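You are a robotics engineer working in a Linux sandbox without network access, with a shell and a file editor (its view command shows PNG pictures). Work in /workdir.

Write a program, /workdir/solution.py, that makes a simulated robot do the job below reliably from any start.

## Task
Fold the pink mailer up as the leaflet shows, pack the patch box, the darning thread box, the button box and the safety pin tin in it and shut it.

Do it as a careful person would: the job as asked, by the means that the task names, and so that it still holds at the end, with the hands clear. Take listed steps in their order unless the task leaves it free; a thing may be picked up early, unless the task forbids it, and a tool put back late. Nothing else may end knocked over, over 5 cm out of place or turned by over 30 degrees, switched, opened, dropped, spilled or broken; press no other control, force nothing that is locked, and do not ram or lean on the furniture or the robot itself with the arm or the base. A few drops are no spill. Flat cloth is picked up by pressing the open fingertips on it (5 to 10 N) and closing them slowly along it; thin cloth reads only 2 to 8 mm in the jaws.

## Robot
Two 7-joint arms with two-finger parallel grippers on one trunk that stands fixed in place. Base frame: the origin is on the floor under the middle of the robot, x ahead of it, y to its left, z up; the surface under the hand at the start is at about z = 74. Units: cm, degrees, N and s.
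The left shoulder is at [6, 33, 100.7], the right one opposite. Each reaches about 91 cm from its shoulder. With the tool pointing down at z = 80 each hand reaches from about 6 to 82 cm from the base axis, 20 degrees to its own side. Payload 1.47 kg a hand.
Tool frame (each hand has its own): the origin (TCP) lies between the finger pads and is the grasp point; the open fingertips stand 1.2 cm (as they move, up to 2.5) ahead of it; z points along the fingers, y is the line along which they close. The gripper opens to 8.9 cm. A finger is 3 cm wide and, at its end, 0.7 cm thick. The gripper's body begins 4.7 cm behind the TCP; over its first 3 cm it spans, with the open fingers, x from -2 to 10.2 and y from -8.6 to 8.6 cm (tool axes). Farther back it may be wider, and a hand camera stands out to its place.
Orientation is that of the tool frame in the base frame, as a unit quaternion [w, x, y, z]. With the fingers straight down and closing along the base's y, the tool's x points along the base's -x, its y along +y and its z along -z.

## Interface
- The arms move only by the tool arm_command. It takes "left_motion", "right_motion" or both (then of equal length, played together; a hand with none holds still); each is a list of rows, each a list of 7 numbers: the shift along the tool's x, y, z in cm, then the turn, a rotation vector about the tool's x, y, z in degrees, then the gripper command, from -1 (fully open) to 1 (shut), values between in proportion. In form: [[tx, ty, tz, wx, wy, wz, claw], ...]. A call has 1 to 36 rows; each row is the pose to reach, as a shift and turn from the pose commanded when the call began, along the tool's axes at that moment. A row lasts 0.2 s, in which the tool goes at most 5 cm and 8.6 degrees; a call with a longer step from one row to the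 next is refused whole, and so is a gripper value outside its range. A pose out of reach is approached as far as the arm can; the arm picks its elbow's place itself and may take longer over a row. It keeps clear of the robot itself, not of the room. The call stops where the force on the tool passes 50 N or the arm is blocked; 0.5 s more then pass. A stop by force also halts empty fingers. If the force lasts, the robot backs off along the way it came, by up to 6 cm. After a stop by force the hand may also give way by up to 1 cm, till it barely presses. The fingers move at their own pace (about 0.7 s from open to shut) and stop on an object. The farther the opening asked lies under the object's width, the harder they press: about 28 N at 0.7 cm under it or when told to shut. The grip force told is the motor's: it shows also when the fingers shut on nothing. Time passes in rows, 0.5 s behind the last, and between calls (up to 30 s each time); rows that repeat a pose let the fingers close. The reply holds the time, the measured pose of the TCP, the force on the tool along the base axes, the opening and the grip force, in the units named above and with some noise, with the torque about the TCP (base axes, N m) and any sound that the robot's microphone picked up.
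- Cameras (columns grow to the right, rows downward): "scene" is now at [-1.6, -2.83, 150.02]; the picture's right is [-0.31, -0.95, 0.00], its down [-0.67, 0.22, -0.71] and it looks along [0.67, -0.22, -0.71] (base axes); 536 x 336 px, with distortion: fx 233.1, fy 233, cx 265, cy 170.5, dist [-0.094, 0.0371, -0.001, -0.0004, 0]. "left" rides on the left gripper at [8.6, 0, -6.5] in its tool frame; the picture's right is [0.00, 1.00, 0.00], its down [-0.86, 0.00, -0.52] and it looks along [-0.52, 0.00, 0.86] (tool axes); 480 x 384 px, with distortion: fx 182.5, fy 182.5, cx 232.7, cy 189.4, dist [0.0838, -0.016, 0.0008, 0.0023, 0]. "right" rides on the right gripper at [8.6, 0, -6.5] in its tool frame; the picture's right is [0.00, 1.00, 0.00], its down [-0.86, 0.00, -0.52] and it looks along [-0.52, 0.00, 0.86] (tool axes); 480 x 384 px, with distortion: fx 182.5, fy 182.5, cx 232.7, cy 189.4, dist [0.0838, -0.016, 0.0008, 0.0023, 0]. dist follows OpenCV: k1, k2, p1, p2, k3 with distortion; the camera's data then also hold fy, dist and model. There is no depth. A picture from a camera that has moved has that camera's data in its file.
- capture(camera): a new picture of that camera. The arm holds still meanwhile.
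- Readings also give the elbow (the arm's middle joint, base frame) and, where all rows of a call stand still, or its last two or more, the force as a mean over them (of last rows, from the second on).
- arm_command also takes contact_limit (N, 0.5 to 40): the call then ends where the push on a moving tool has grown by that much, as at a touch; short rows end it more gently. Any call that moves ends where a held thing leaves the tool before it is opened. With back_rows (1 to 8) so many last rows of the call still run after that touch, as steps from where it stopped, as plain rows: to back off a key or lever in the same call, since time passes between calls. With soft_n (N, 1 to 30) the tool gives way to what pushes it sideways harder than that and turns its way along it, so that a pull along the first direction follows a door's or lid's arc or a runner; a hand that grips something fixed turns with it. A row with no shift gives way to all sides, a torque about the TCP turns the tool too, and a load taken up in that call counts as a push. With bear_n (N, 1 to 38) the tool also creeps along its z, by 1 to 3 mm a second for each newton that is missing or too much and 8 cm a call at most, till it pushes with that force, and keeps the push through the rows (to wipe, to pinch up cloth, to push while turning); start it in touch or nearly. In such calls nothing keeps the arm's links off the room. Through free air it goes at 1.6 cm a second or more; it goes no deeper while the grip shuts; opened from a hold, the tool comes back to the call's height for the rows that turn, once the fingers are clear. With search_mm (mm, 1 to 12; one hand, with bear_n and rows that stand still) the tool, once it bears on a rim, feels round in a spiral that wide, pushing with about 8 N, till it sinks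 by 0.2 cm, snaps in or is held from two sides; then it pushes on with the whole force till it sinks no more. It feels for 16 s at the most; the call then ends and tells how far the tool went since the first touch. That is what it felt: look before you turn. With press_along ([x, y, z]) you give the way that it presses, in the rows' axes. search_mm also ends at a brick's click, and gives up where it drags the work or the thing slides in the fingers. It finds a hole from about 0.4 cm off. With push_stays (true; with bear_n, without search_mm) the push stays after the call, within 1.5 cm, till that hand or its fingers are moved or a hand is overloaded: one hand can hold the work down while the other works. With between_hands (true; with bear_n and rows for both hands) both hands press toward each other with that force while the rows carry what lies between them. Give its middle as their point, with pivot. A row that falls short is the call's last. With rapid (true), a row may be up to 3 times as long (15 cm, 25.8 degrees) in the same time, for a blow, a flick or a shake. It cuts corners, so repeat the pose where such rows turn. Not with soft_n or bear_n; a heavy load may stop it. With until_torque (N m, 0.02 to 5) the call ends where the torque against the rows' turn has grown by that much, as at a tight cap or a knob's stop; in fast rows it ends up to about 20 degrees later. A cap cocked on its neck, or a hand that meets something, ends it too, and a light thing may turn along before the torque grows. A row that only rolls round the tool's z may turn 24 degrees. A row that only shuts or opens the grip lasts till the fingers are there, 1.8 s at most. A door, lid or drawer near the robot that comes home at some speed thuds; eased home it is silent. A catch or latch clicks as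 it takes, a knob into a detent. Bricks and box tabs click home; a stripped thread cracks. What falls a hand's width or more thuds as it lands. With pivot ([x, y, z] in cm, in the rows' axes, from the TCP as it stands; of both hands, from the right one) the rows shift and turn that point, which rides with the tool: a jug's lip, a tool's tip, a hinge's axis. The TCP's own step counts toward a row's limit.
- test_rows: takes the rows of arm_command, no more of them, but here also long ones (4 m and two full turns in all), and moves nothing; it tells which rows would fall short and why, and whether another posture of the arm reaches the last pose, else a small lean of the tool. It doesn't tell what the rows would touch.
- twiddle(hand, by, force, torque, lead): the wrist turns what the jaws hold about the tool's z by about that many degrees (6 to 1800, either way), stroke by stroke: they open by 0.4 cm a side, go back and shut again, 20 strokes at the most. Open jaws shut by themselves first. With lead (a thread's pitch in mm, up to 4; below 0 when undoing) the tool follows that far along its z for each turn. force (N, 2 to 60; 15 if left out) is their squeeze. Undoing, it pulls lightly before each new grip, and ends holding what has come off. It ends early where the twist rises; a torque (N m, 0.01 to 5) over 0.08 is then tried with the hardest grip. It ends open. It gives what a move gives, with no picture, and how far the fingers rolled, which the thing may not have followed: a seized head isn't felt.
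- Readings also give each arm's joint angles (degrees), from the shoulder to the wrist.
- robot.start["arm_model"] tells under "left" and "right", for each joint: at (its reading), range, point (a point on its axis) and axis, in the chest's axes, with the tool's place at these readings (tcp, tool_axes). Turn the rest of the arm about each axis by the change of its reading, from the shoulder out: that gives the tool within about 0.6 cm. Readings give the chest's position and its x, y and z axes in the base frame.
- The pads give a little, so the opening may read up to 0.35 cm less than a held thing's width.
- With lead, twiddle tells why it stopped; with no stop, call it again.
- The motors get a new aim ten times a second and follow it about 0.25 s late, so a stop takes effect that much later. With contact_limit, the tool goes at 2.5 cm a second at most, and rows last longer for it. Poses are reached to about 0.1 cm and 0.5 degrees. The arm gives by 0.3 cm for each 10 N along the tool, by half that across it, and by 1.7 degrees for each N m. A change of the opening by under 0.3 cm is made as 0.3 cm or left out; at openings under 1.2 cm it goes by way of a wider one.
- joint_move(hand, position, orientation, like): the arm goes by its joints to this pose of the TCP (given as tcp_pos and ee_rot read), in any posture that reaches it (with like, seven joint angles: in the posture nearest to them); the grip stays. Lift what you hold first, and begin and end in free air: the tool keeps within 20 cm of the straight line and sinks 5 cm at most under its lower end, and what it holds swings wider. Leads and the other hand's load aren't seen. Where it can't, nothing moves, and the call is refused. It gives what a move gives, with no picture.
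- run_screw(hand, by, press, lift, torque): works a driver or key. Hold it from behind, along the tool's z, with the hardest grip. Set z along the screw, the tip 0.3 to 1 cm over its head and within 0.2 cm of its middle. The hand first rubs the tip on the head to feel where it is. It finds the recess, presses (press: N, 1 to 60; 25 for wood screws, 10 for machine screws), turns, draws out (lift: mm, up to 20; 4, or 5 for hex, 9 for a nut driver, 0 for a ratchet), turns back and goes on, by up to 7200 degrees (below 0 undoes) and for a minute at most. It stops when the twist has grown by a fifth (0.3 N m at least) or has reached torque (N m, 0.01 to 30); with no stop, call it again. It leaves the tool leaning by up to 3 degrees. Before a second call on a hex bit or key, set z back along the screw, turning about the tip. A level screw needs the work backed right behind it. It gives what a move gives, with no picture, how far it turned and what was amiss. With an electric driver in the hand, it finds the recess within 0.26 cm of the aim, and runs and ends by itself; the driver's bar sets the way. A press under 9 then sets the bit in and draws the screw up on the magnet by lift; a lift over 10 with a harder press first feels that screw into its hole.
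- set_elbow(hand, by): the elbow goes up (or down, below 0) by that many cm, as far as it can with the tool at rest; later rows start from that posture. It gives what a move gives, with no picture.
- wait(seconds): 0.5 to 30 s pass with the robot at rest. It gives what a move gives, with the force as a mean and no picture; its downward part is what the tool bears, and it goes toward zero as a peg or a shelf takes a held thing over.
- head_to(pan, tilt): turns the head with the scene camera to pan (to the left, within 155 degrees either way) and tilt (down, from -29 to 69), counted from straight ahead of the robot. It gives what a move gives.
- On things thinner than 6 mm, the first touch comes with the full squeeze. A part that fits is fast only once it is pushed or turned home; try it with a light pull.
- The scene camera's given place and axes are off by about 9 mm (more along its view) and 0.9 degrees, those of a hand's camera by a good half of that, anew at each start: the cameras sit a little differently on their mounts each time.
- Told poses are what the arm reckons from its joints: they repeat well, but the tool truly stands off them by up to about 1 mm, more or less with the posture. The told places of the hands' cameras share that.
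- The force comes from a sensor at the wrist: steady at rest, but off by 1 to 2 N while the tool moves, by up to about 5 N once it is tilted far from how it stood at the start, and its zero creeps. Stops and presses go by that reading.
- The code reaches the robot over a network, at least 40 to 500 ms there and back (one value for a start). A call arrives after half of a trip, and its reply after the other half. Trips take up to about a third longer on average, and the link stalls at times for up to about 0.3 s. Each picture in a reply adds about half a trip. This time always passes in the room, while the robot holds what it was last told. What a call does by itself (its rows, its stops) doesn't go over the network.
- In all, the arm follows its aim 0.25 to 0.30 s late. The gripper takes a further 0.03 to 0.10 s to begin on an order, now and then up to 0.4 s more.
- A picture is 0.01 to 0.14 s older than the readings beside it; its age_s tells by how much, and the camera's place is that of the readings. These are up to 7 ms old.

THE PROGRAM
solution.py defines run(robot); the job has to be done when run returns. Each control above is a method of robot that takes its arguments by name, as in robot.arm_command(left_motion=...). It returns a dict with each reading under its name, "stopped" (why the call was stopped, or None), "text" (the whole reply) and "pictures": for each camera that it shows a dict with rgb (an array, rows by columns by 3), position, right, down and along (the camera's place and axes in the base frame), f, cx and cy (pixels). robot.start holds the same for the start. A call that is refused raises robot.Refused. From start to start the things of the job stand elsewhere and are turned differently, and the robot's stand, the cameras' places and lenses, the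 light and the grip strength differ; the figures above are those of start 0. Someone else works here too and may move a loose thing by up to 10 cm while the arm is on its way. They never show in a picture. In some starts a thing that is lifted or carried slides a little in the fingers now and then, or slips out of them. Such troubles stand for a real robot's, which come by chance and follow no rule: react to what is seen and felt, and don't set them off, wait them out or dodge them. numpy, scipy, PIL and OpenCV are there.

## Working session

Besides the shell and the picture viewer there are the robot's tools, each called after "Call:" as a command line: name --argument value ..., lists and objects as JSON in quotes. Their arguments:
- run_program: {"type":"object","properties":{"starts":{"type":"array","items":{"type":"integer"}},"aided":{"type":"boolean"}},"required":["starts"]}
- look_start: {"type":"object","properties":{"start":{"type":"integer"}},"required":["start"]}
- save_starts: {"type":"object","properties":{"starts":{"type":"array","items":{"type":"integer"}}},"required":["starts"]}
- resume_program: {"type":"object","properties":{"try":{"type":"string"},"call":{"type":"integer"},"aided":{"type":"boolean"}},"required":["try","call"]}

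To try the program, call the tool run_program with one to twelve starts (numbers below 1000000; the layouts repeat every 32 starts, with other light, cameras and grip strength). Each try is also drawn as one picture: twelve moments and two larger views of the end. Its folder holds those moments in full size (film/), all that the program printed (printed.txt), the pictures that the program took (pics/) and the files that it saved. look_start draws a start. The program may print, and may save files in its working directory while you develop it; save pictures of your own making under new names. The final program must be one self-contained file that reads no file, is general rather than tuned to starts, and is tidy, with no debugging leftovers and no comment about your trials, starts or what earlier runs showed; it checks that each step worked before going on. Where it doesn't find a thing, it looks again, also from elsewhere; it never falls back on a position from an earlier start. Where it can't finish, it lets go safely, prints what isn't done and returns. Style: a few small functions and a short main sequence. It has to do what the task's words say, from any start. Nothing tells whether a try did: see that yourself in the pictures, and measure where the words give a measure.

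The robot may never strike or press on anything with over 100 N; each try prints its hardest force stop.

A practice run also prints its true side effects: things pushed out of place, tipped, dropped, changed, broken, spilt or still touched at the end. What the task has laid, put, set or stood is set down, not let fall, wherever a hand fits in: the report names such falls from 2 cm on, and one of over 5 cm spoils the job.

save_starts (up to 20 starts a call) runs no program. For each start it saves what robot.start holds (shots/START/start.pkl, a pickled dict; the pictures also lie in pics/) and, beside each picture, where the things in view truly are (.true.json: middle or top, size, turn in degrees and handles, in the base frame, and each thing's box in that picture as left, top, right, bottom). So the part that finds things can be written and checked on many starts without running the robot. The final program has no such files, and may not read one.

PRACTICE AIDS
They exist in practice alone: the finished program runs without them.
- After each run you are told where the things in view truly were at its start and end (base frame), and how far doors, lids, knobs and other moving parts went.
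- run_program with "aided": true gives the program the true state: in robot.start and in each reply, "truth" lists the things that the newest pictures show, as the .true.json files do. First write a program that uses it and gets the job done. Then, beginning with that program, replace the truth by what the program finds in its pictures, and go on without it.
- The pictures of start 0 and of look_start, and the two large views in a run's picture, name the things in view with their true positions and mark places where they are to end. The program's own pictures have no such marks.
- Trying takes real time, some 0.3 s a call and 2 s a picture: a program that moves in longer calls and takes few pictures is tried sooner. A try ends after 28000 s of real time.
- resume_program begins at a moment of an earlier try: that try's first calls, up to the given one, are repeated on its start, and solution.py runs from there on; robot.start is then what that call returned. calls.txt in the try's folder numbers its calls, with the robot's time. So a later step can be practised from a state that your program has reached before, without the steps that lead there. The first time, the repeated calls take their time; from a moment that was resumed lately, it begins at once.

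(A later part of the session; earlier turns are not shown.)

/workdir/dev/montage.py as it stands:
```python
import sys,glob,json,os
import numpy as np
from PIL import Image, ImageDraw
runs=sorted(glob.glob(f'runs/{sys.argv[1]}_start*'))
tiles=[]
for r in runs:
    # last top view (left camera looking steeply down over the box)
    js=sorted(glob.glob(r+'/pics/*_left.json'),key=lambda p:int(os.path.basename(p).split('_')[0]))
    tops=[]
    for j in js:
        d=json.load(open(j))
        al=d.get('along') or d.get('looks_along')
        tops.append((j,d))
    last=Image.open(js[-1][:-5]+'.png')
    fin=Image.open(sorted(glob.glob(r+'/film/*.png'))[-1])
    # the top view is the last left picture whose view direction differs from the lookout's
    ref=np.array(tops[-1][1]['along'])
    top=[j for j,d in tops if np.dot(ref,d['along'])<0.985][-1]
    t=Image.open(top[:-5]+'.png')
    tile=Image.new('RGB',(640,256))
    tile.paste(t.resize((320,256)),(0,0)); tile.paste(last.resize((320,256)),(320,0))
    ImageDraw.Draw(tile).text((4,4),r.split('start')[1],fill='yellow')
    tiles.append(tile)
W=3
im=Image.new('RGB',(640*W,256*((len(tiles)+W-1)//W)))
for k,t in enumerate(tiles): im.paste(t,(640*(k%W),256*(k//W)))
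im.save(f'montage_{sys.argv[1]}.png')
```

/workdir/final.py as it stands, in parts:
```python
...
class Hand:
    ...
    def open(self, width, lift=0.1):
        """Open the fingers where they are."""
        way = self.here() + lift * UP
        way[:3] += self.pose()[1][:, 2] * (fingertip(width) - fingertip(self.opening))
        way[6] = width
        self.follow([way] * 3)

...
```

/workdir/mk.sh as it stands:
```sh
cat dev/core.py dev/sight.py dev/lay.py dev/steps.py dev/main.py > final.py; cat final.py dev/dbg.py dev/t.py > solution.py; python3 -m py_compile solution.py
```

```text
truly, parts that move: pink mailer right lid wing turns from 90 (shut) to 0 (open) degrees: 0 at the start, 0 to 159.5 on the way, 91.7 at the end; pink mailer right back ear turns from 90 (shut) to 0 (open) degrees: 0 at the start, -69 to 145.4 on the way, 89.5 at the end; pink mailer tuck flap turns from 90 (shut) to 0 (open) degrees: -0 at the start, -0 to 127.7 on the way, 88.3 at the end; pink mailer lid turns from 90 (shut) to 0 (open) degrees: -0 at the start, -0.7 to 91.5 on the way, 91.4 at the end; pink mailer back wall turns from 90 (shut) to 0 (open) degrees: -0 at the start, -0 to 160 on the way, 91 at the end; pink mailer right wall top turns from 90 (shut) to 0 (open) degrees: 0 at the start, -0.9 to 98 on the way, 90.2 at the end; pink mailer right inner wall turns from 90 (shut) to 0 (open) degrees: 0 at the start, 0 to 108 on the way, 89.3 at the end; pink mailer left lid wing turns from 90 (shut) to 0 (open) degrees: 0 at the start, 0 to 158.8 on the way, 91.4 at the end
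The mailer is folded, packed and shut.

start 3021: the program ran to its end; ended at 950 s after 493 calls; force stops 0; side effects: none; picture: runs/085_start3021/film.png
truly, at the start (base frame, cm): pink mailer middle [58.9, -7.7, 74.1], turned 137.0 degrees; patch box middle [63.9, 19.6, 74.8], turned -3.0 degrees; pink mailer inside top [58.6, -8.0, 74.3], turned 137.0 degrees; darning thread box middle [50.5, -42.3, 74.8], turned -96.0 degrees; button box middle [48.5, 20.1, 74.8], turned 155.0 degrees; safety pin tin middle [63.5, -40.6, 74.8], turned -173.0 degrees; pink mailer right inner wall middle [43.2, 6.9, 74.1], turned to 0.0 degrees (shut 90.0, open 0.0); pink mailer right wall top middle [46.2, 4.1, 74.1], turned to 0.0 degrees (shut 90.0, open 0.0); pink mailer right outer wall middle [49.3, 1.3, 74.1], turned to -0.0 degrees (shut 90.0, open 0.0); pink mailer tuck flap middle [40.9, -27.0, 74.1], turned to -0.0 degrees (shut 90.0, open 0.0); pink mailer right front ear middle [56.7, 6.4, 74.1], turned to -0.0 degrees (shut 90.0, open 0.0); pink mailer lid middle [46.7, -20.8, 74.1], turned to -0.0 degrees (shut 90.0, open 0.0); pink mailer left lid wing middle [54.9, -28.2, 74.1], turned to 0.0 degrees (shut 90.0, open 0.0); pink mailer right back ear middle [44.6, -6.5, 74.1], turned to 0.0 degrees (shut 90.0, open 0.0); pink mailer right lid wing middle [38.8, -13.1, 74.1], turned to 0.0 degrees (shut 90.0, open 0.0); pink mailer back wall middle [52.8, -14.3, 74.1], turned to -0.0 degrees (shut 90.0, open 0.0)
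truly, at the end (base frame, cm): pink mailer right wall top middle [46.8, -18.4, 81.9], turned to 90.3 degrees (shut 90.0, open 0.0); pink mailer left wall top middle [46.7, -0.3, 81.9], turned to 89.5 degrees (shut 90.0, open 0.0); pink mailer right outer wall middle [46.8, -18.7, 78.0], turned to 89.7 degrees (shut 90.0, open 0.0); pink mailer right lid wing middle [47.1, -17.5, 78.8], turned to 91.4 degrees (shut 90.0, open 0.0); pink mailer right inner wall middle [46.8, -18.0, 78.1], turned to 89.2 degrees (shut 90.0, open 0.0); pink mailer left outer wall middle [46.7, 0.0, 78.0], turned to 89.7 degrees (shut 90.0, open 0.0); pink mailer left lid wing middle [47.0, -1.2, 78.8], turned to 91.1 degrees (shut 90.0, open 0.0); pink mailer lid middle [46.8, -9.4, 81.6], turned to 91.5 degrees (shut 90.0, open 0.0); pink mailer front wall middle [41.6, -9.4, 78.0], turned to 89.3 degrees (shut 90.0, open 0.0); pink mailer tuck flap middle [41.9, -9.4, 77.9], turned to 88.2 degrees (shut 90.0, open 0.0); pink mailer back wall middle [51.8, -9.4, 78.0], turned to 91.0 degrees (shut 90.0, open 0.0)
truly, parts that move: pink mailer right inner wall turns from 90 (shut) to 0 (open) degrees: 0 at the start, 0 to 108.3 on the way, 89.2 at the end; pink mailer right wall top turns from 90 (shut) to 0 (open) degrees: 0 at the start, -0.8 to 97.9 on the way, 90.3 at the end; pink mailer right outer wall turns from 90 (shut) to 0 (open) degrees: -0 at the start, -0 to 90.3 on the way, 89.7 at the end; pink mailer tuck flap turns from 90 (shut) to 0 (open) degrees: -0 at the start, -0 to 126.8 on the way, 88.2 at the end; pink mailer right front ear turns from 90 (shut) to 0 (open) degrees: -0 at the start, -26.3 to 147.2 on the way, 89.5 at the end; pink mailer lid turns from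 90 (shut) to 0 (open) degrees: -0 at the start, -0.8 to 91.5 on the way, 91.5 at the end; pink mailer left lid wing turns from 90 (shut) to 0 (open) degrees: 0 at the start, 0 to 159.5 on the way, 91.1 at the end; pink mailer right back ear turns from 90 (shut) to 0 (open) degrees: 0 at the start, -69.2 to 141.4 on the way, 89.5 at the end
An item slipped out of the fingers.
Trouble trying to pack the button box: it is not in the box.
The mailer is folded, packed and shut.

start 3022: the program ran to its end; ended at 840 s after 429 calls; force stops 0; side effects: none; picture: runs/085_start3022/film.png
truly, at the start (base frame, cm): pink mailer middle [54.1, -8.2, 74.1], turned -146.0 degrees; patch box middle [59.3, 27.4, 74.8], turned -71.0 degrees; pink mailer inside top [54.3, -8.5, 74.3], turned -146.0 degrees; darning thread box middle [41.1, -44.3, 74.8], turned 76.0 degrees; button box middle [45.2, 20.1, 74.8], turned 164.0 degrees; safety pin tin middle [52.6, -40.5, 74.8], turned 69.0 degrees; pink mailer right wall top middle [39.6, -17.8, 74.1], turned to 0.0 degrees (shut 90.0, open 0.0); pink mailer right inner wall middle [36.2, -20.1, 74.1], turned to 0.0 degrees (shut 90.0, open 0.0); pink mailer right outer wall middle [43.1, -15.5, 74.1], turned to -0.0 degrees (shut 90.0, open 0.0); pink mailer right back ear middle [49.6, -21.8, 74.1], turned to 0.0 degrees (shut 90.0, open 0.0); pink mailer right front ear middle [39.8, -7.1, 74.1], turned to -0.0 degrees (shut 90.0, open 0.0); pink mailer right lid wing middle [54.8, -29.0, 74.1], turned to 0.0 degrees (shut 90.0, open 0.0); pink mailer front wall middle [49.1, -0.7, 74.1], turned to 0.0 degrees (shut 90.0, open 0.0); pink mailer left front ear middle [58.6, 5.4, 74.1], turned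 to -0.0 degrees (shut 90.0, open 0.0); pink mailer back wall middle [59.1, -15.7, 74.1], turned to -0.0 degrees (shut 90.0, open 0.0); pink mailer lid middle [64.0, -23.0, 74.1], turned to -0.0 degrees (shut 90.0, open 0.0)
truly, at the end (base frame, cm): pink mailer right wall top middle [46.1, -20.9, 81.9], turned to 89.5 degrees (shut 90.0, open 0.0); pink mailer left wall top middle [48.4, -3.1, 81.9], turned to 87.1 degrees (shut 90.0, open 0.0); pink mailer right front ear middle [43.2, -20.6, 77.9], turned to 89.5 degrees (shut 90.0, open 0.0); pink mailer right outer wall middle [46.0, -21.3, 78.0], turned to 89.7 degrees (shut 90.0, open 0.0); pink mailer right lid wing middle [46.5, -20.2, 78.8], turned to 89.5 degrees (shut 90.0, open 0.0); pink mailer left outer wall middle [48.4, -2.7, 78.0], turned to 89.7 degrees (shut 90.0, open 0.0); pink mailer left lid wing middle [48.5, -4.1, 78.8], turned to 93.3 degrees (shut 90.0, open 0.0); pink mailer right inner wall middle [46.1, -20.6, 78.1], turned to 89.9 degrees (shut 90.0, open 0.0); pink mailer left inner wall middle [48.3, -3.4, 78.1], turned to 92.3 degrees (shut 90.0, open 0.0); pink mailer lid middle [47.3, -12.0, 81.6], turned to 91.5 degrees (shut 90.0, open 0.0); pink mailer front wall middle [42.1, -11.3, 78.0], turned to 89.3 degrees (shut 90.0, open 0.0); pink mailer tuck flap middle [42.4, -11.4, 77.9], turned to 88.2 degrees (shut 90.0, open 0.0); pink mailer back wall middle [52.3, -12.7, 78.0], turned to 91.0 degrees (shut 90.0, open 0.0)
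truly, parts that move: pink mailer right wall top turns from 90 (shut) to 0 (open) degrees: 0 at the start, -1 to 97.8 on the way, 89.5 at the end; pink mailer right inner wall turns from 90 (shut) to 0 (open) degrees: 0 at the start, 0 to 110.1 on the way, 89.9 at the end; pink mailer right outer wall turns from 90 (shut) to 0 (open) degrees: -0 at the start, -0 to 90.3 on the way, 89.7 at the end; pink mailer right back ear turns from 90 (shut) to 0 (open) degrees: 0 at the start, -70.3 to 146.7 on the way, 89.5 at the end; pink mailer right front ear turns from 90 (shut) to 0 (open) degrees: -0 at the start, -25.8 to 145.3 on the way, 89.5 at the end; pink mailer right lid wing turns from 90 (shut) to 0 (open) degrees: 0 at the start, 0 to 156.4 on the way, 89.5 at the end; pink mailer front wall turns from 90 (shut) to 0 (open) degrees: 0 at the start, 0 to 147.6 on the way, 89.3 at the end; pink mailer left front ear turns from 90 (shut) to 0 (open) degrees: -0 at the start, -25.8 to 153.5 on the way, 89.5 at the end
The mailer is folded, packed and shut.

start 3023: the program ran to its end; ended at 919 s after 466 calls; force stops 0; side effects: none; picture: runs/085_start3023/film.png
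truly, at the start (base frame, cm): pink mailer middle [56.7, 1.1, 74.1], turned -61.0 degrees; patch box middle [69.6, 31.5, 74.8], turned 116.0 degrees; pink mailer inside top [57.1, 1.3, 74.3], turned -61.0 degrees; darning thread box middle [53.6, -37.4, 74.8], turned -97.0 degrees; button box middle [58.5, 25.1, 74.8], turned 58.0 degrees; safety pin tin middle [69.1, -41.7, 74.8], turned 70.0 degrees; pink mailer left inner wall middle [46.4, 20.0, 74.1], turned to 0.0 degrees (shut 90.0, open 0.0); pink mailer left wall top middle [48.4, 16.4, 74.1], turned to 0.0 degrees (shut 90.0, open 0.0); pink mailer left outer wall middle [50.4, 12.7, 74.1], turned to -0.0 degrees (shut 90.0, open 0.0); pink mailer left back ear middle [59.1, 15.2, 74.1], turned to 0.0 degrees (shut 90.0, open 0.0); pink mailer left front ear middle [43.5, 6.8, 74.1], turned to -0.0 degrees (shut 90.0, open 0.0); pink mailer left lid wing middle [67.0, 19.3, 74.1], turned to 0.0 degrees (shut 90.0, open 0.0); pink mailer right front ear middle [54.3, -13.0, 74.1], turned to -0.0 degrees (shut 90.0, open 0.0); pink mailer back wall middle [64.6, 5.4, 74.1], turned to -0.0 degrees (shut 90.0, open 0.0); pink mailer front wall middle [48.8, -3.2, 74.1], turned to -0.0 degrees (shut 90.0, open 0.0); pink mailer lid middle [72.4, 9.6, 74.1], turned to -0.0 degrees (shut 90.0, open 0.0)
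truly, at the end (base frame, cm): pink mailer right wall top middle [50.2, -12.9, 81.9], turned to 88.0 degrees (shut 90.0, open 0.0); pink mailer left wall top middle [50.2, 5.1, 81.9], turned to 88.0 degrees (shut 90.0, open 0.0); pink mailer right outer wall middle [50.2, -13.2, 78.0], turned to 89.7 degrees (shut 90.0, open 0.0); pink mailer right lid wing middle [50.5, -12.0, 78.8], turned to 92.4 degrees (shut 90.0, open 0.0); pink mailer right inner wall middle [50.2, -12.5, 78.1], turned to 91.5 degrees (shut 90.0, open 0.0); pink mailer left outer wall middle [50.2, 5.5, 78.0], turned to 89.7 degrees (shut 90.0, open 0.0); pink mailer left lid wing middle [50.4, 4.2, 78.8], turned to 91.3 degrees (shut 90.0, open 0.0); pink mailer left inner wall middle [50.2, 4.7, 78.1], turned to 91.5 degrees (shut 90.0, open 0.0); pink mailer lid middle [50.2, -3.9, 81.6], turned to 91.4 degrees (shut 90.0, open 0.0); pink mailer front wall middle [45.0, -3.9, 78.0], turned to 89.3 degrees (shut 90.0, open 0.0); pink mailer tuck flap middle [45.3, -3.9, 77.9], turned to 88.3 degrees (shut 90.0, open 0.0); pink mailer back wall middle [55.3, -3.9, 78.0], turned to 91.0 degrees (shut 90.0, open 0.0)
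truly, parts that move: pink mailer left inner wall turns from 90 (shut) to 0 (open) degrees: 0 at the start, 0 to 109.4 on the way, 91.5 at the end; pink mailer left wall top turns from 90 (shut) to 0 (open) degrees: 0 at the start, 0 to 97.7 on the way, 88 at the end; pink mailer left outer wall turns from 90 (shut) to 0 (open) degrees: -0 at the start, -0 to 90.3 on the way, 89.7 at the end; pink mailer left back ear turns from 90 (shut) to 0 (open) degrees: 0 at the start, -70.3 to 148.8 on the way, 89.5 at the end; pink mailer left front ear turns from 90 (shut) to 0 (open) degrees: -0 at the start, -26.4 to 149.4 on the way, 89.5 at the end; pink mailer left lid wing turns from 90 (shut) to 0 (open) degrees: 0 at the start, 0 to 159.1 on the way, 91.3 at the end; pink mailer right front ear turns from 90 (shut) to 0 (open) degrees: -0 at the start, -26.4 to 154.3 on the way, 89.5 at the end; pink mailer back wall turns from 90 (shut) to 0 (open) degrees: -0 at the start, -0 to 160.4 on the way, 91 at the end
An item slipped out of the fingers.
Trouble trying to pack the darning thread box: it is not in the box.
The mailer is folded, packed and shut.
```

View /workdir/runs/085_start3012/film.png

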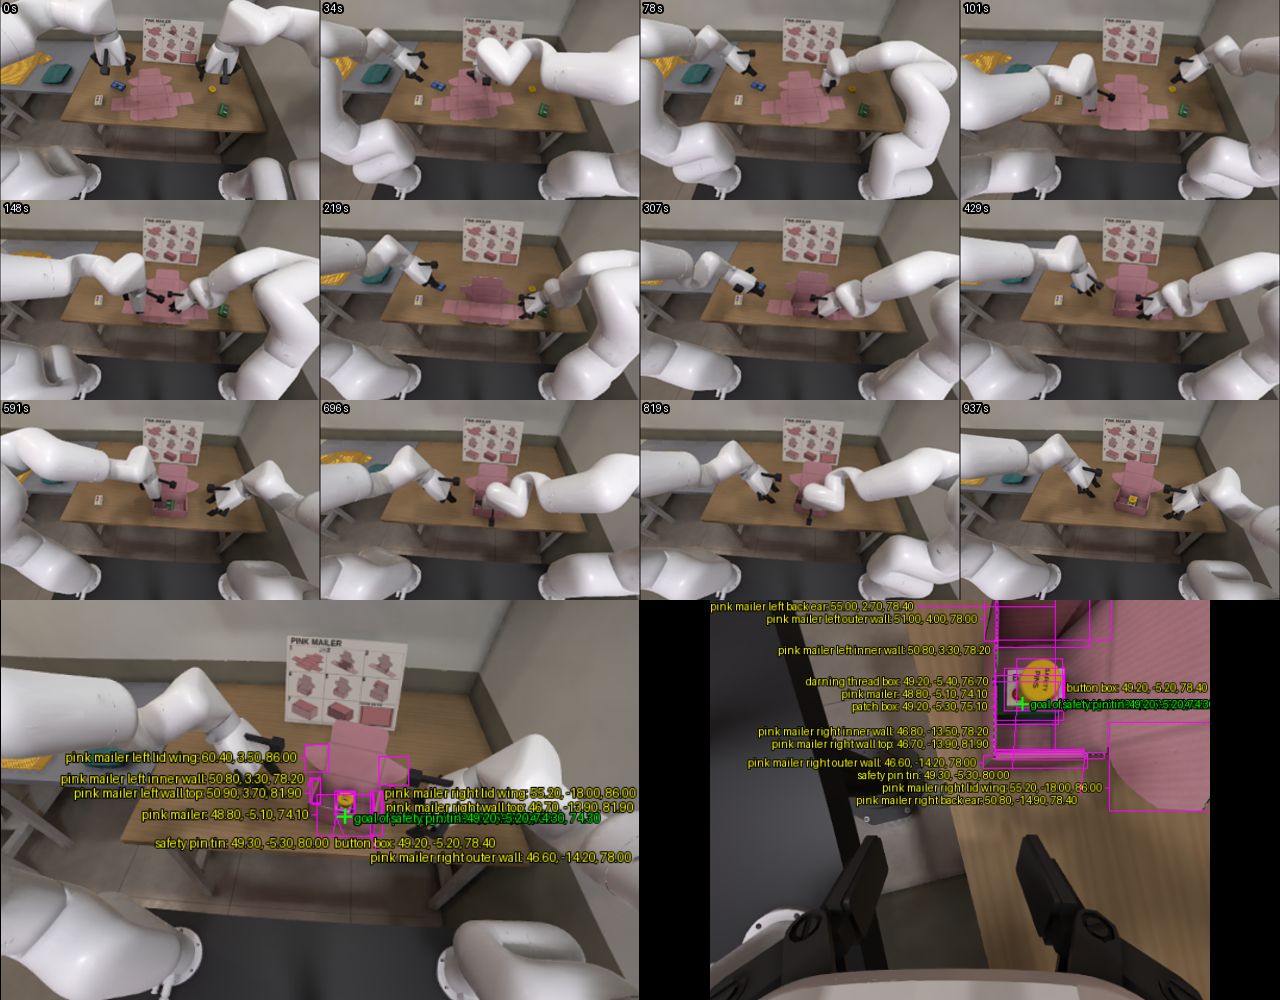

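```bash
cd /workdir && python3 dev/montage.py 085; head -c 1500 runs/085_start3012/calls.txt; echo; ls runs/085_start3012/pics/*.png | xargs -n1 basename | tr '\n' ' '
```

```text
1 0.1 s capture
2 2.9 s joint_move
3 5.7 s joint_move
4 5.8 s capture
5 5.9 s capture
6 10.8 s arm_command
7 10.9 s capture
8 14.4 s arm_command
9 14.5 s capture
10 18.2 s arm_command
11 18.3 s capture
12 22.0 s arm_command
13 22.1 s capture
14 23.1 s joint_move
15 26.6 s arm_command
16 26.6 s capture
17 30.1 s arm_command
18 30.2 s capture
19 33.9 s arm_command
20 34.0 s capture
21 37.6 s arm_command
22 37.7 s capture
23 38.8 s joint_move
24 41.4 s arm_command
25 43.1 s arm_command
26 50.1 s arm_command
27 51.8 s arm_command
28 54.4 s joint_move
29 54.5 s capture
30 54.6 s capture
31 59.0 s arm_command
32 60.6 s arm_command
33 67.3 s arm_command
34 68.3 s joint_move
35 69.9 s arm_command
36 73.1 s joint_move
37 73.2 s capture
38 73.4 s capture
39 78.3 s arm_command
40 79.8 s arm_command
41 85.0 s arm_command
42 86.6 s arm_command
43 90.2 s joint_move
44 90.3 s capture
45 90.5 s capture
46 94.2 s arm_command
47 95.6 s arm_command
48 99.2 s arm_command
49 100.9 s arm_command
50 103.2 s joint_move
51 105.0 s joint_move
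52 105.0 s capture
53 105.2 s capture
54 108.7 s arm_command
55 111.1 s arm_command
56 112.8 s arm_command
57 114.9 s arm_command
58 116.5 s arm_command
59 117.8 s arm_command
60 120.0 s arm_command
61 123.7 s arm_command
62 127.5 s arm_command
63 130.5 s arm_command
64 133.2 s arm_command
65 134.3 s arm_command
66 135.6 s arm_command
67 137.0 s arm_command
68 138.7 s arm_command
69 140.3 s arm_command
70 141.9 s arm_command
71 144.3 s arm_command
72 145.7 s arm_
000_left.png 000_right.png 000_scene.png 001_scene.png 005_left.png 006_right.png 009_left.png 011_left.png 014_left.png 016_left.png 020_right.png 022_right.png 025_right.png 027_right.png 036_left.png 037_right.png 047_left.png 048_right.png 057_left.png 058_right.png 067_left.png 068_right.png 096_left.png 103_right.png 134_left.png 135_right.png 153_left.png 154_right.png 179_left.png 180_right.png 204_left.png 205_right.png 238_left.png 239_right.png 271_left.png 272_right.png 273_left.png 274_right.png 276_left.png 279_left.png 283_left.png 285_left.png 287_left.png 301_left.png 302_right.png 304_left.png 306_left.png 307_right.png 309_left.png 312_right.png 315_right.png 317_right.png 320_right.png 333_left.png 334_right.png 337_left.png 339_left.png 340_right.png 342_left.png 345_left.png 348_left.png 350_left.png 352_left.png 366_left.png 367_right.png 369_left.png 371_left.png 372_right.png 374_left.png 377_right.png 380_right.png 383_right.png 385_right.png 398_left.png 399_right.png 401_left.png 418_left.png 419_right.png 420_left.png 421_right.png 437_left.png 438_right.png 439_left.png 440_right.png 456_left.png 457_right.png 458_left.png 459_right.png 475_left.png 476_right.png 477_left.png 478_right.png 494_left.png 495_right.png 496_left.png 497_right.png 513_left.png 514_right.png 
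```

View /workdir/montage_085.png

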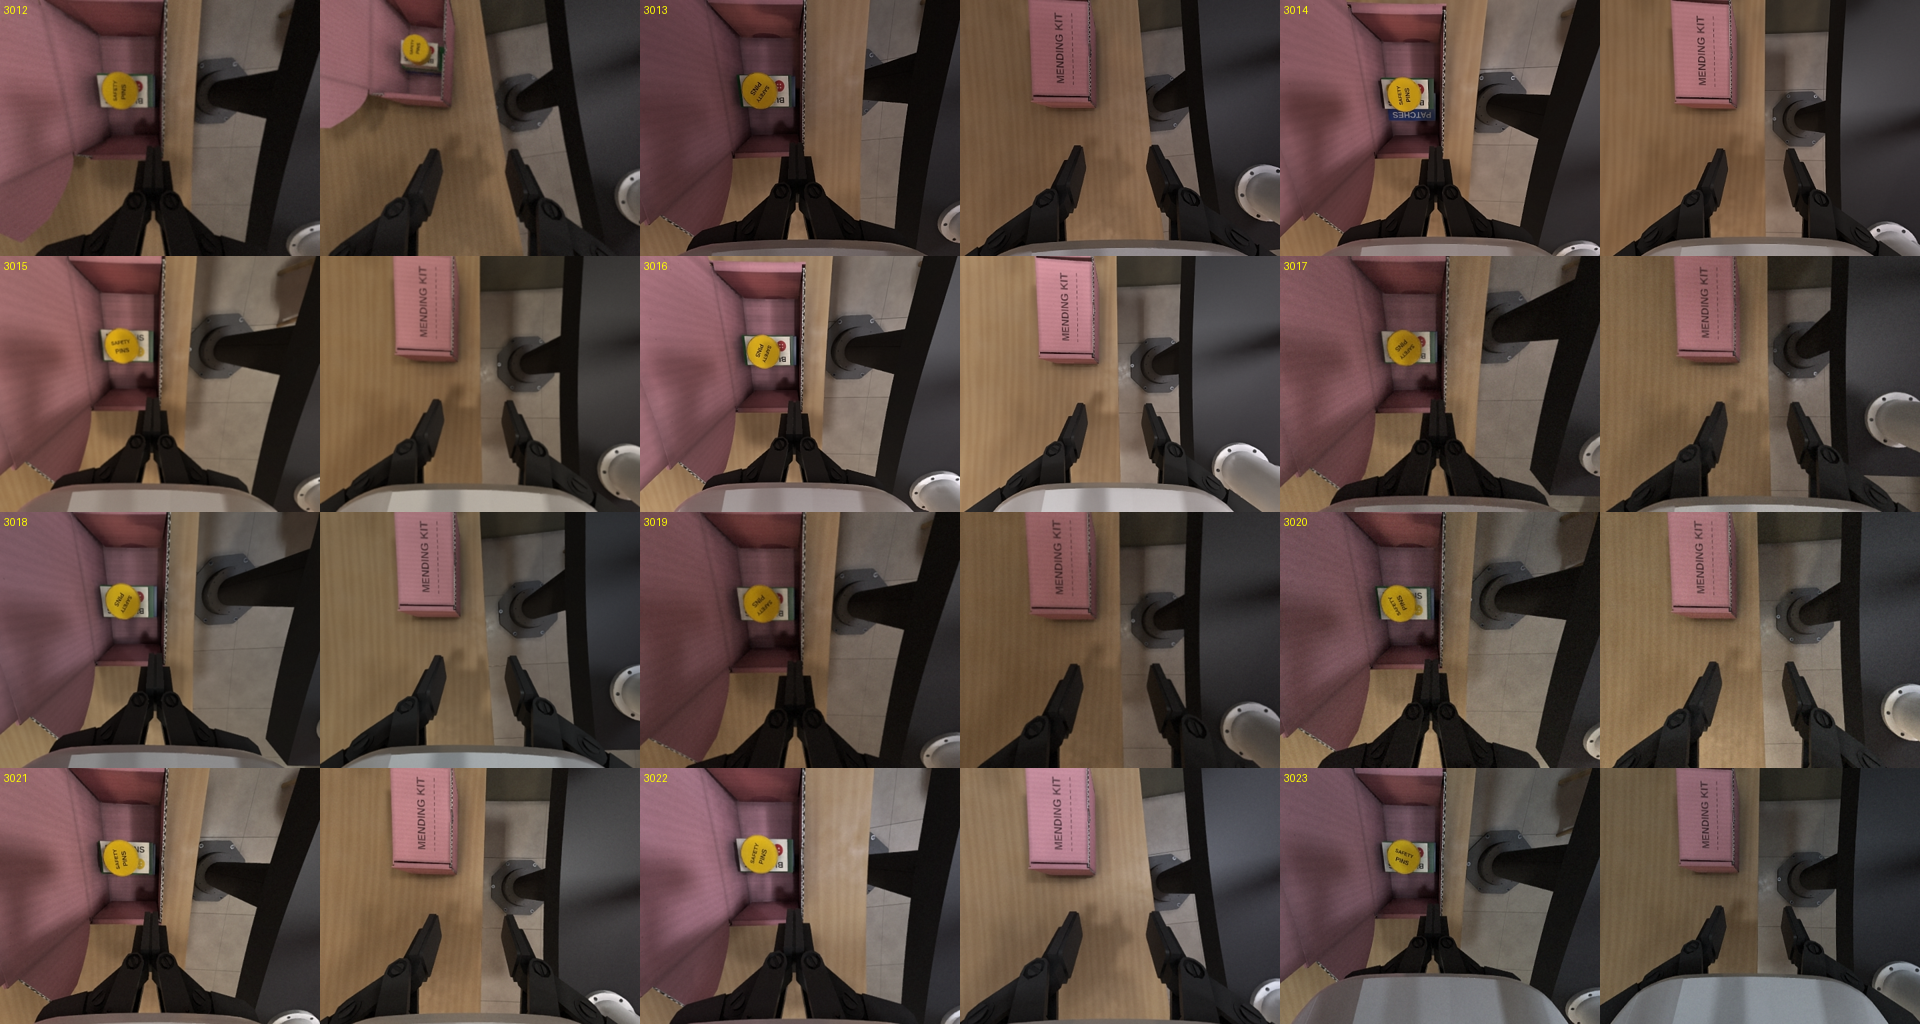

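```bash
cd /workdir && cp final.py final_v3.py && sh mk.sh && cat dev/sum.py
```

```text
import sys,glob,re,numpy as np
for d in sorted(glob.glob(f'runs/{sys.argv[1]}*')):
    L=open(d+'/log.txt').read().split('\n'); T=[eval(l) for l in open(d+'/trace.txt')]
    e=max(T[4:],key=lambda t:-t[2][1][2][1]); print('=====',d[5:],'calls',len(T),'R elbow',e[2][1][2][1],e[0],e[4])
    for l in L:
        m=re.search(r'err\[(.*)\] share (\S+)',l)
        big=m and (abs(np.array(m[1].split(),float))>[.45,.45,2 if 'safe' not in l else 999]).any()
        m2=re.search(r'share (\S+)',l)
        if 'see#1 ' in l or 'survey' in l and 'see#' in l and 'NONE' not in l: continue
        if l.startswith('  FAIL') or 'NONE' in l or big or (m2 and float(m2[1])<(.42 if 'pink' in l else .58)) or (l.startswith('  !') and 'left the tool' not in l and 'click' not in l) or ('pack' in l and 'left the tool' in l and 'rise' not in l): print(l[:150])
    print('latch',sum('press_tabs' in l and not l.startswith('  ') for l in L)//4,'pink',' '.join(l.split()[1] for l in L if l.startswith('  pink')))
    z=[l for l in L if l.startswith("==")][-1]; print(" ".join(w for w in z.split() if "=" not in w[1:] or w=="==" or abs(float(w.split("=")[1])-90)>4.5))
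    print('show',' '.join(l.split()[1] for l in L if l.startswith('  show')),'| dM',[l[:110] for l in L if 'dM' in l and ('pack' in l or 'showing' in l)][:2])
```

Call:
run_program --starts '[3012]' --aided true

```text
start 3012: the program ran to its end; ended at 916 s after 463 calls; force stops 0; side effects: none; picture: runs/086_start3012/film.png
truly, at the start (base frame, cm): pink mailer middle [51.7, 6.6, 74.1], turned -80.0 degrees; patch box middle [62.3, 30.4, 74.8], turned -113.0 degrees; pink mailer inside top [52.1, 6.7, 74.3], turned -80.0 degrees; darning thread box middle [47.5, -36.4, 74.8], turned -23.0 degrees; button box middle [49.6, 39.9, 74.8], turned -171.0 degrees; safety pin tin middle [63.5, -31.8, 74.8], turned 85.0 degrees; pink mailer left front ear middle [41.1, 16.2, 74.1], turned to -0.0 degrees (shut 90.0, open 0.0); pink mailer left outer wall middle [49.5, 19.6, 74.1], turned to -0.0 degrees (shut 90.0, open 0.0); pink mailer left wall top middle [48.8, 23.8, 74.1], turned to 0.0 degrees (shut 90.0, open 0.0); pink mailer right front ear middle [44.9, -6.0, 74.1], turned to -0.0 degrees (shut 90.0, open 0.0); pink mailer right inner wall middle [55.4, -14.5, 74.1], turned to 0.0 degrees (shut 90.0, open 0.0); pink mailer left inner wall middle [48.1, 27.8, 74.1], turned to 0.0 degrees (shut 90.0, open 0.0); pink mailer right wall top middle [54.7, -10.5, 74.1], turned to 0.0 degrees (shut 90.0, open 0.0); pink mailer right outer wall middle [54.0, -6.4, 74.1], turned to -0.0 degrees (shut 90.0, open 0.0); pink mailer front wall middle [42.9, 5.1, 74.1], turned to -0.0 degrees (shut 90.0, open 0.0); pink mailer left back ear middle [58.5, 19.2, 74.1], turned to 0.0 degrees (shut 90.0, open 0.0)
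truly, at the end (base frame, cm): pink mailer right wall top middle [45.7, -10.0, 81.9], turned to 89.1 degrees (shut 90.0, open 0.0); pink mailer left wall top middle [46.1, 8.1, 81.9], turned to 88.6 degrees (shut 90.0, open 0.0); pink mailer right outer wall middle [45.7, -10.3, 78.0], turned to 89.7 degrees (shut 90.0, open 0.0); pink mailer right lid wing middle [46.0, -9.1, 78.8], turned to 91.1 degrees (shut 90.0, open 0.0); pink mailer right inner wall middle [45.7, -9.6, 78.1], turned to 90.3 degrees (shut 90.0, open 0.0); pink mailer left outer wall middle [46.1, 8.4, 78.0], turned to 89.7 degrees (shut 90.0, open 0.0); pink mailer left lid wing middle [46.4, 7.1, 78.8], turned to 93.2 degrees (shut 90.0, open 0.0); pink mailer left inner wall middle [46.1, 7.7, 78.1], turned to 90.8 degrees (shut 90.0, open 0.0); pink mailer lid middle [45.9, -1.0, 81.6], turned to 91.5 degrees (shut 90.0, open 0.0); pink mailer front wall middle [40.7, -0.8, 78.0], turned to 89.3 degrees (shut 90.0, open 0.0); pink mailer tuck flap middle [41.0, -0.9, 77.9], turned to 88.2 degrees (shut 90.0, open 0.0); pink mailer back wall middle [51.0, -1.1, 78.0], turned to 91.0 degrees (shut 90.0, open 0.0)
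truly, parts that move: pink mailer left front ear turns from 90 (shut) to 0 (open) degrees: -0 at the start, -25.9 to 150.5 on the way, 89.5 at the end; pink mailer left outer wall turns from 90 (shut) to 0 (open) degrees: -0 at the start, -0 to 90.3 on the way, 89.7 at the end; pink mailer left wall top turns from 90 (shut) to 0 (open) degrees: 0 at the start, 0 to 98.4 on the way, 88.6 at the end; pink mailer right front ear turns from 90 (shut) to 0 (open) degrees: -0 at the start, -25.9 to 149.3 on the way, 89.5 at the end; pink mailer right inner wall turns from 90 (shut) to 0 (open) degrees: 0 at the start, 0 to 110.4 on the way, 90.3 at the end; pink mailer left inner wall turns from 90 (shut) to 0 (open) degrees: 0 at the start, 0 to 109.8 on the way, 90.8 at the end; pink mailer right wall top turns from 90 (shut) to 0 (open) degrees: 0 at the start, -0.8 to 97.9 on the way, 89.1 at the end; pink mailer right outer wall turns from 90 (shut) to 0 (open) degrees: -0 at the start, -0 to 90.3 on the way, 89.7 at the end
An item slipped out of the fingers.
Trouble trying to pack the darning thread box: it is not in the box.
The mailer is folded, packed and shut.
```

```bash
cd /workdir && sed -n 72,125p runs/085_start3012/calls.txt | awk '{printf "%s:%s:%s ",$1,$2,substr($4,1,3)}'; echo; grep -n ">> .*raise the back" -A42 runs/086_start3012/log.txt | cut -c1-130; python3 - <<'E'
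from PIL import Image,ImageDraw
ns=['068_right','096_left','103_right','134_left','135_right','153_left']
im=Image.new('RGB',(1440,768))
for k,n in enumerate(ns):
    t=Image.open(f'runs/085_start3012/pics/{n}.png').convert('RGB'); ImageDraw.Draw(t).text((4,4),n,fill='yellow'); im.paste(t,(480*(k%3),384*(k//3)))
im.save('tmp/m.png')
E
```

```text
72:145.7:arm 73:147.8:arm 74:150.1:joi 75:150.2:cap 76:155.5:arm 77:159.3:arm 78:161.4:arm 79:163.0:arm 80:164.3:joi 81:164.3:cap 82:165.9:arm 83:167.5:arm 84:169.7:arm 85:171.9:arm 86:178.0:arm 87:180.9:arm 88:183.6:arm 89:185.2:arm 90:187.1:arm 91:188.1:arm 92:189.2:arm 93:190.2:arm 94:191.2:arm 95:192.3:arm 96:193.3:arm 97:194.3:arm 98:195.4:arm 99:196.4:arm 100:197.4:arm 101:198.5:arm 102:199.5:arm 103:207.7:arm 104:210.3:joi 105:211.4:arm 106:212.8:arm 107:213.9:joi 108:214.0:cap 109:214.1:cap 110:215.7:arm 111:217.3:arm 112:219.0:arm 113:221.1:arm 114:225.3:arm 115:231.4:arm 116:233.0:arm 117:234.7:arm 118:245.2:wai 119:249.9:arm 120:252.1:joi 121:253.1:arm 122:254.5:arm 123:255.6:joi 124:255.8:cap 125:256.0:cap 
69:>> 73 raise the back wall | frame=[45.71, -1.3, 1.68] mounts=[[0.21, -0.19, 0.5, 0.03, -0.02, -0.22], [0.15, -0.08, -0.42, -0.0
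70-#74 park<locate JM  dM[ 0.3  0.1 -1.7] tilt0
71-  see#75 pink [46.  -1.4 -0.3] err[ 0.02 -0.19 -0.32] share 0.46 locate<look
72-#76 raise_back L[26.7  6.   0.8] F[ 0.7  1.2 -0.3] 
73-#77 raise_back L[14.1  3.9 19.8] F[ 0.8  0.5 -0.1] T=3 bW=65 l=9
74-#78 raise_back L[25.6  5.4  6.7] F[-0.6  0.1 -0.3] bW=25 l=1
75-#79 rise<park R[-0.5 -3.1 12.7] F[-0.3 -0.1  1.4] 
76-#80 park<locate JM 
77-  see#81 pink [46.  -1.4 -1.1] err[ 0.1  -0.03 -0.06] share 0.45 locate<look
78-  pink#81 1.00 raise_back
79-#82 pin<raise_back R[ -0.1 -20.   10. ] F[-0.2 -0.2  1.9] 
80-#83 pin<raise_back R[  0.  -20.    1.7] F[-0.3  0.3  2. ] 
81-#84 press<pin R[  0.3 -20.    0.9] F[-8.3  0.5 32.7] w8.50 
82-#85 press<pin R[  0.  -19.9   0.9] F[-1.4  1.3 31.9] w8.50 
83-#86 raise_back L[-8.8  3.8 16.6] F[ 0.1 -0.2  0.8] l=6
84-#87 raise_back L[1.2 4.  5.7] F[-2.   1.   6.3] bW=135 l=2
85-#88 raise_back L[1.3 4.  4.3] F[ 4.5  1.4 17.8] LbE=-12 RbE=-12 bW=143
86-#89 raise_back L[1.1 3.9 3.9] F[ 2.3  1.7 17.9] LbE=-20 RbE=-20 bW=146
87-#90 raise_back L[1.1 3.9 3.7] F[ 2.2  0.5 18.4] LbE=-26 RbE=-26 bW=148
88-#91 raise_back L[1.1 3.9 3.5] F[ 0.7  0.6 19.7] LbE=-30 RbE=-30
89-#92 raise_back L[1.1 3.9 3.3] F[ 0.7  0.9 20.4] LbE=-35 RbE=-35 bW=151
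90-#93 raise_back L[1.1 3.8 3.1] F[ 0.1  1.2 21.4] LbE=-42 RbE=-42 bW=153
91-#94 raise_back L[1.  3.8 2.8] F[-0.   0.4 17.4] LbE=-52 RbE=-52 bW=156
92-#95 raise_back L[0.8 3.8 2.5] F[ 0.2 -0.8 12.8] LbE=-63 RbE=-63 bW=159
93-#96 raise_back L[0.8 3.9 2.5] F[ 3.3 -2.4  5.4] LbE=-68 RbE=-68
94-#97 raise_back L[0.7 4.  2.7] F[ 2.6 -1.3  3.6] LbE=-65 RbE=-65
95-#98 raise_back L[0.7 4.  2.9] F[ 1.8 -0.3  3.4] LbE=-62 RbE=-62 bW=157
96-#99 raise_back L[0.7 4.  2.9] F[ 1.8 -0.2  3.6] 
97-#100 raise_back L[0.7 4.  2.9] F[ 1.7 -0.2  3.7] 
98-#101 raise_back L[0.7 4.  2.9] F[ 1.7 -0.1  3.5] LbE=-60 RbE=-60
99-#102 raise_back L[0.7 4.  2.9] F[ 1.5 -0.1  3.6] 
100-#103 raise_back L[13.7 20.  21.8] F[-0.4  0.3 -0.1] LbE=-33 RbE=-33 bW=95
101-#104 park<locate JM 
102-#105 rise<park R[ -0.6 -20.    6. ] F[-0.4  0.1  1.7] 
103-  !105 rise<park stopped in row 3 (right hand): the held thing left the tool
104-#106 rise<park R[ -0. -20.  14.] F[-0.7 -0.1  1.6] 
105-#107 park<locate JM 
106-  see#109 pink [45.9 -1.5 -0.9] err[ 0.08 -0.09  0.14] share 0.99 locate<look
107-  pink#109 0.00 raise_back
108-  pink#109 0.00 raise_back
109-== 109 raise the back wall True LbE=-33 RbE=-33 bW=95 fW=37 l=2
110->> 109 raise the front wall | frame=[45.88, -1.49, -0.86] mounts=[[0.21, -0.19, 0.5, 0.03, -0.02, -0.22], [0.15, -0.08, -0.42,
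111-#110 pin<raise_front R[ -0.1 -20.    9.9] F[-0.1 -0.   1.8] 
```

View /workdir/tmp/m.png

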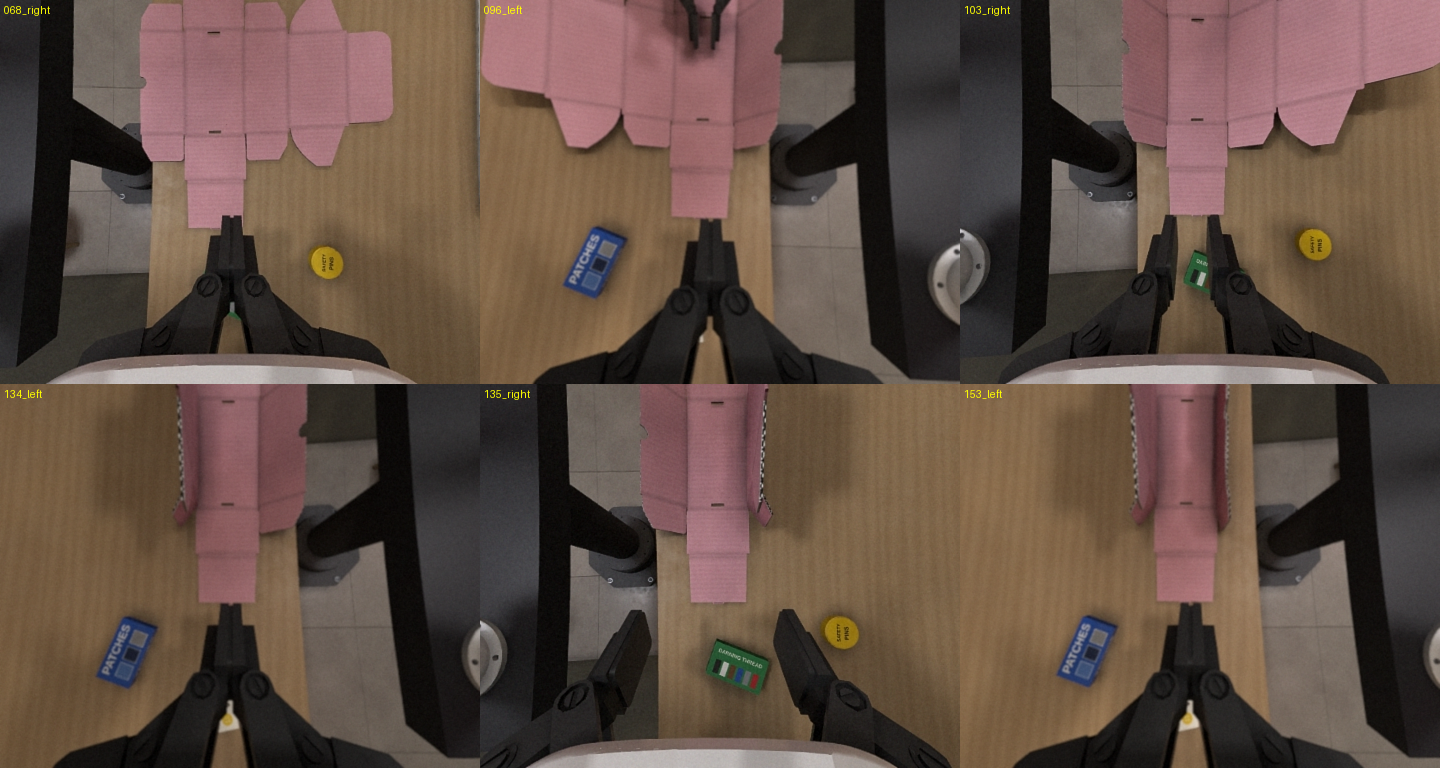

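```bash
cd /workdir && python3 - <<'E'
from PIL import Image,ImageDraw
import glob
ns=['179_left','204_left','205_right','238_left','239_right','271_left']
im=Image.new('RGB',(1440,768))
for k,n in enumerate(ns):
    t=Image.open(f'runs/085_start3012/pics/{n}.png').convert('RGB'); ImageDraw.Draw(t).text((4,4),n,fill='yellow'); im.paste(t,(480*(k%3),384*(k//3)))
im.save('tmp/m.png')
E
grep "^==" runs/086_start3012/log.txt | cut -c1-170 | head -10; grep -h "^== .*back wall" runs/079_*/log.txt | cut -c1-70
```

```text
== 53 lay the blank square True 
== 63 start the back crease True LoW=2 RoW=2 bW=12
== 73 start the front crease True bW=12 fW=37
== 109 raise the back wall True LbE=-33 RbE=-33 bW=95 fW=37 l=2
== 125 raise the front wall True LbE=-33 LfE=-10 RbE=-33 RfE=-10 bW=94 fW=88
== 147 fold the left ears True LbE=84 LfE=86 RbE=-33 RfE=-10 bW=86 fW=88
== 169 fold the right ears True LbE=84 LfE=86 RbE=83 RfE=85 bW=86 fW=88
== 204 fold and latch the left side True LWt=90 LbE=89 LfE=90 LiW=90 LoW=90 RbE=83 RfE=85 bW=89 fW=90
== 234 fold and latch the right side True LWt=90 LbE=90 LfE=90 LiW=90 LoW=90 RWt=90 RbE=90 RfE=90 RiW=89 RoW=90 bW=89 fW=90
== 265 pack the patch box True LWt=90 LbE=90 LfE=90 LiW=90 LoW=90 RWt=90 RbE=90 RfE=90 RiW=89 RoW=90 bW=89 fW=90
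== 89 raise the back wall True LbE=-36 RbE=-36 bW=96 fW=37 l=2
== 168 raise the back wall True LbE=-34 RbE=-34 bW=95 fW=35
== 102 raise the back wall True LbE=-36 RbE=-36 bW=96 fW=36 l=2
== 95 raise the back wall True LbE=-36 RbE=-36 bW=97 fW=35 l=2
== 94 raise the back wall True LbE=-35 RbE=-35 bW=95 fW=36 l=2
== 154 raise the back wall True LbE=-34 RbE=-34 bW=95 fW=35 l=2
== 80 raise the back wall True LbE=-35 RbE=-35 bW=95 fW=35
== 106 raise the back wall True LbE=-34 RbE=-34 bW=95 fW=38
== 115 raise the back wall True LbE=-35 RbE=-35 bW=95 fW=35
== 86 raise the back wall True LbE=-35 RbE=-35 bW=96 fW=35
== 93 raise the back wall True LbE=-35 RbE=-35 bW=96 fW=38 l=2
== 93 raise the back wall True LbE=-35 RbE=-35 bW=96 fW=35 l=2
```

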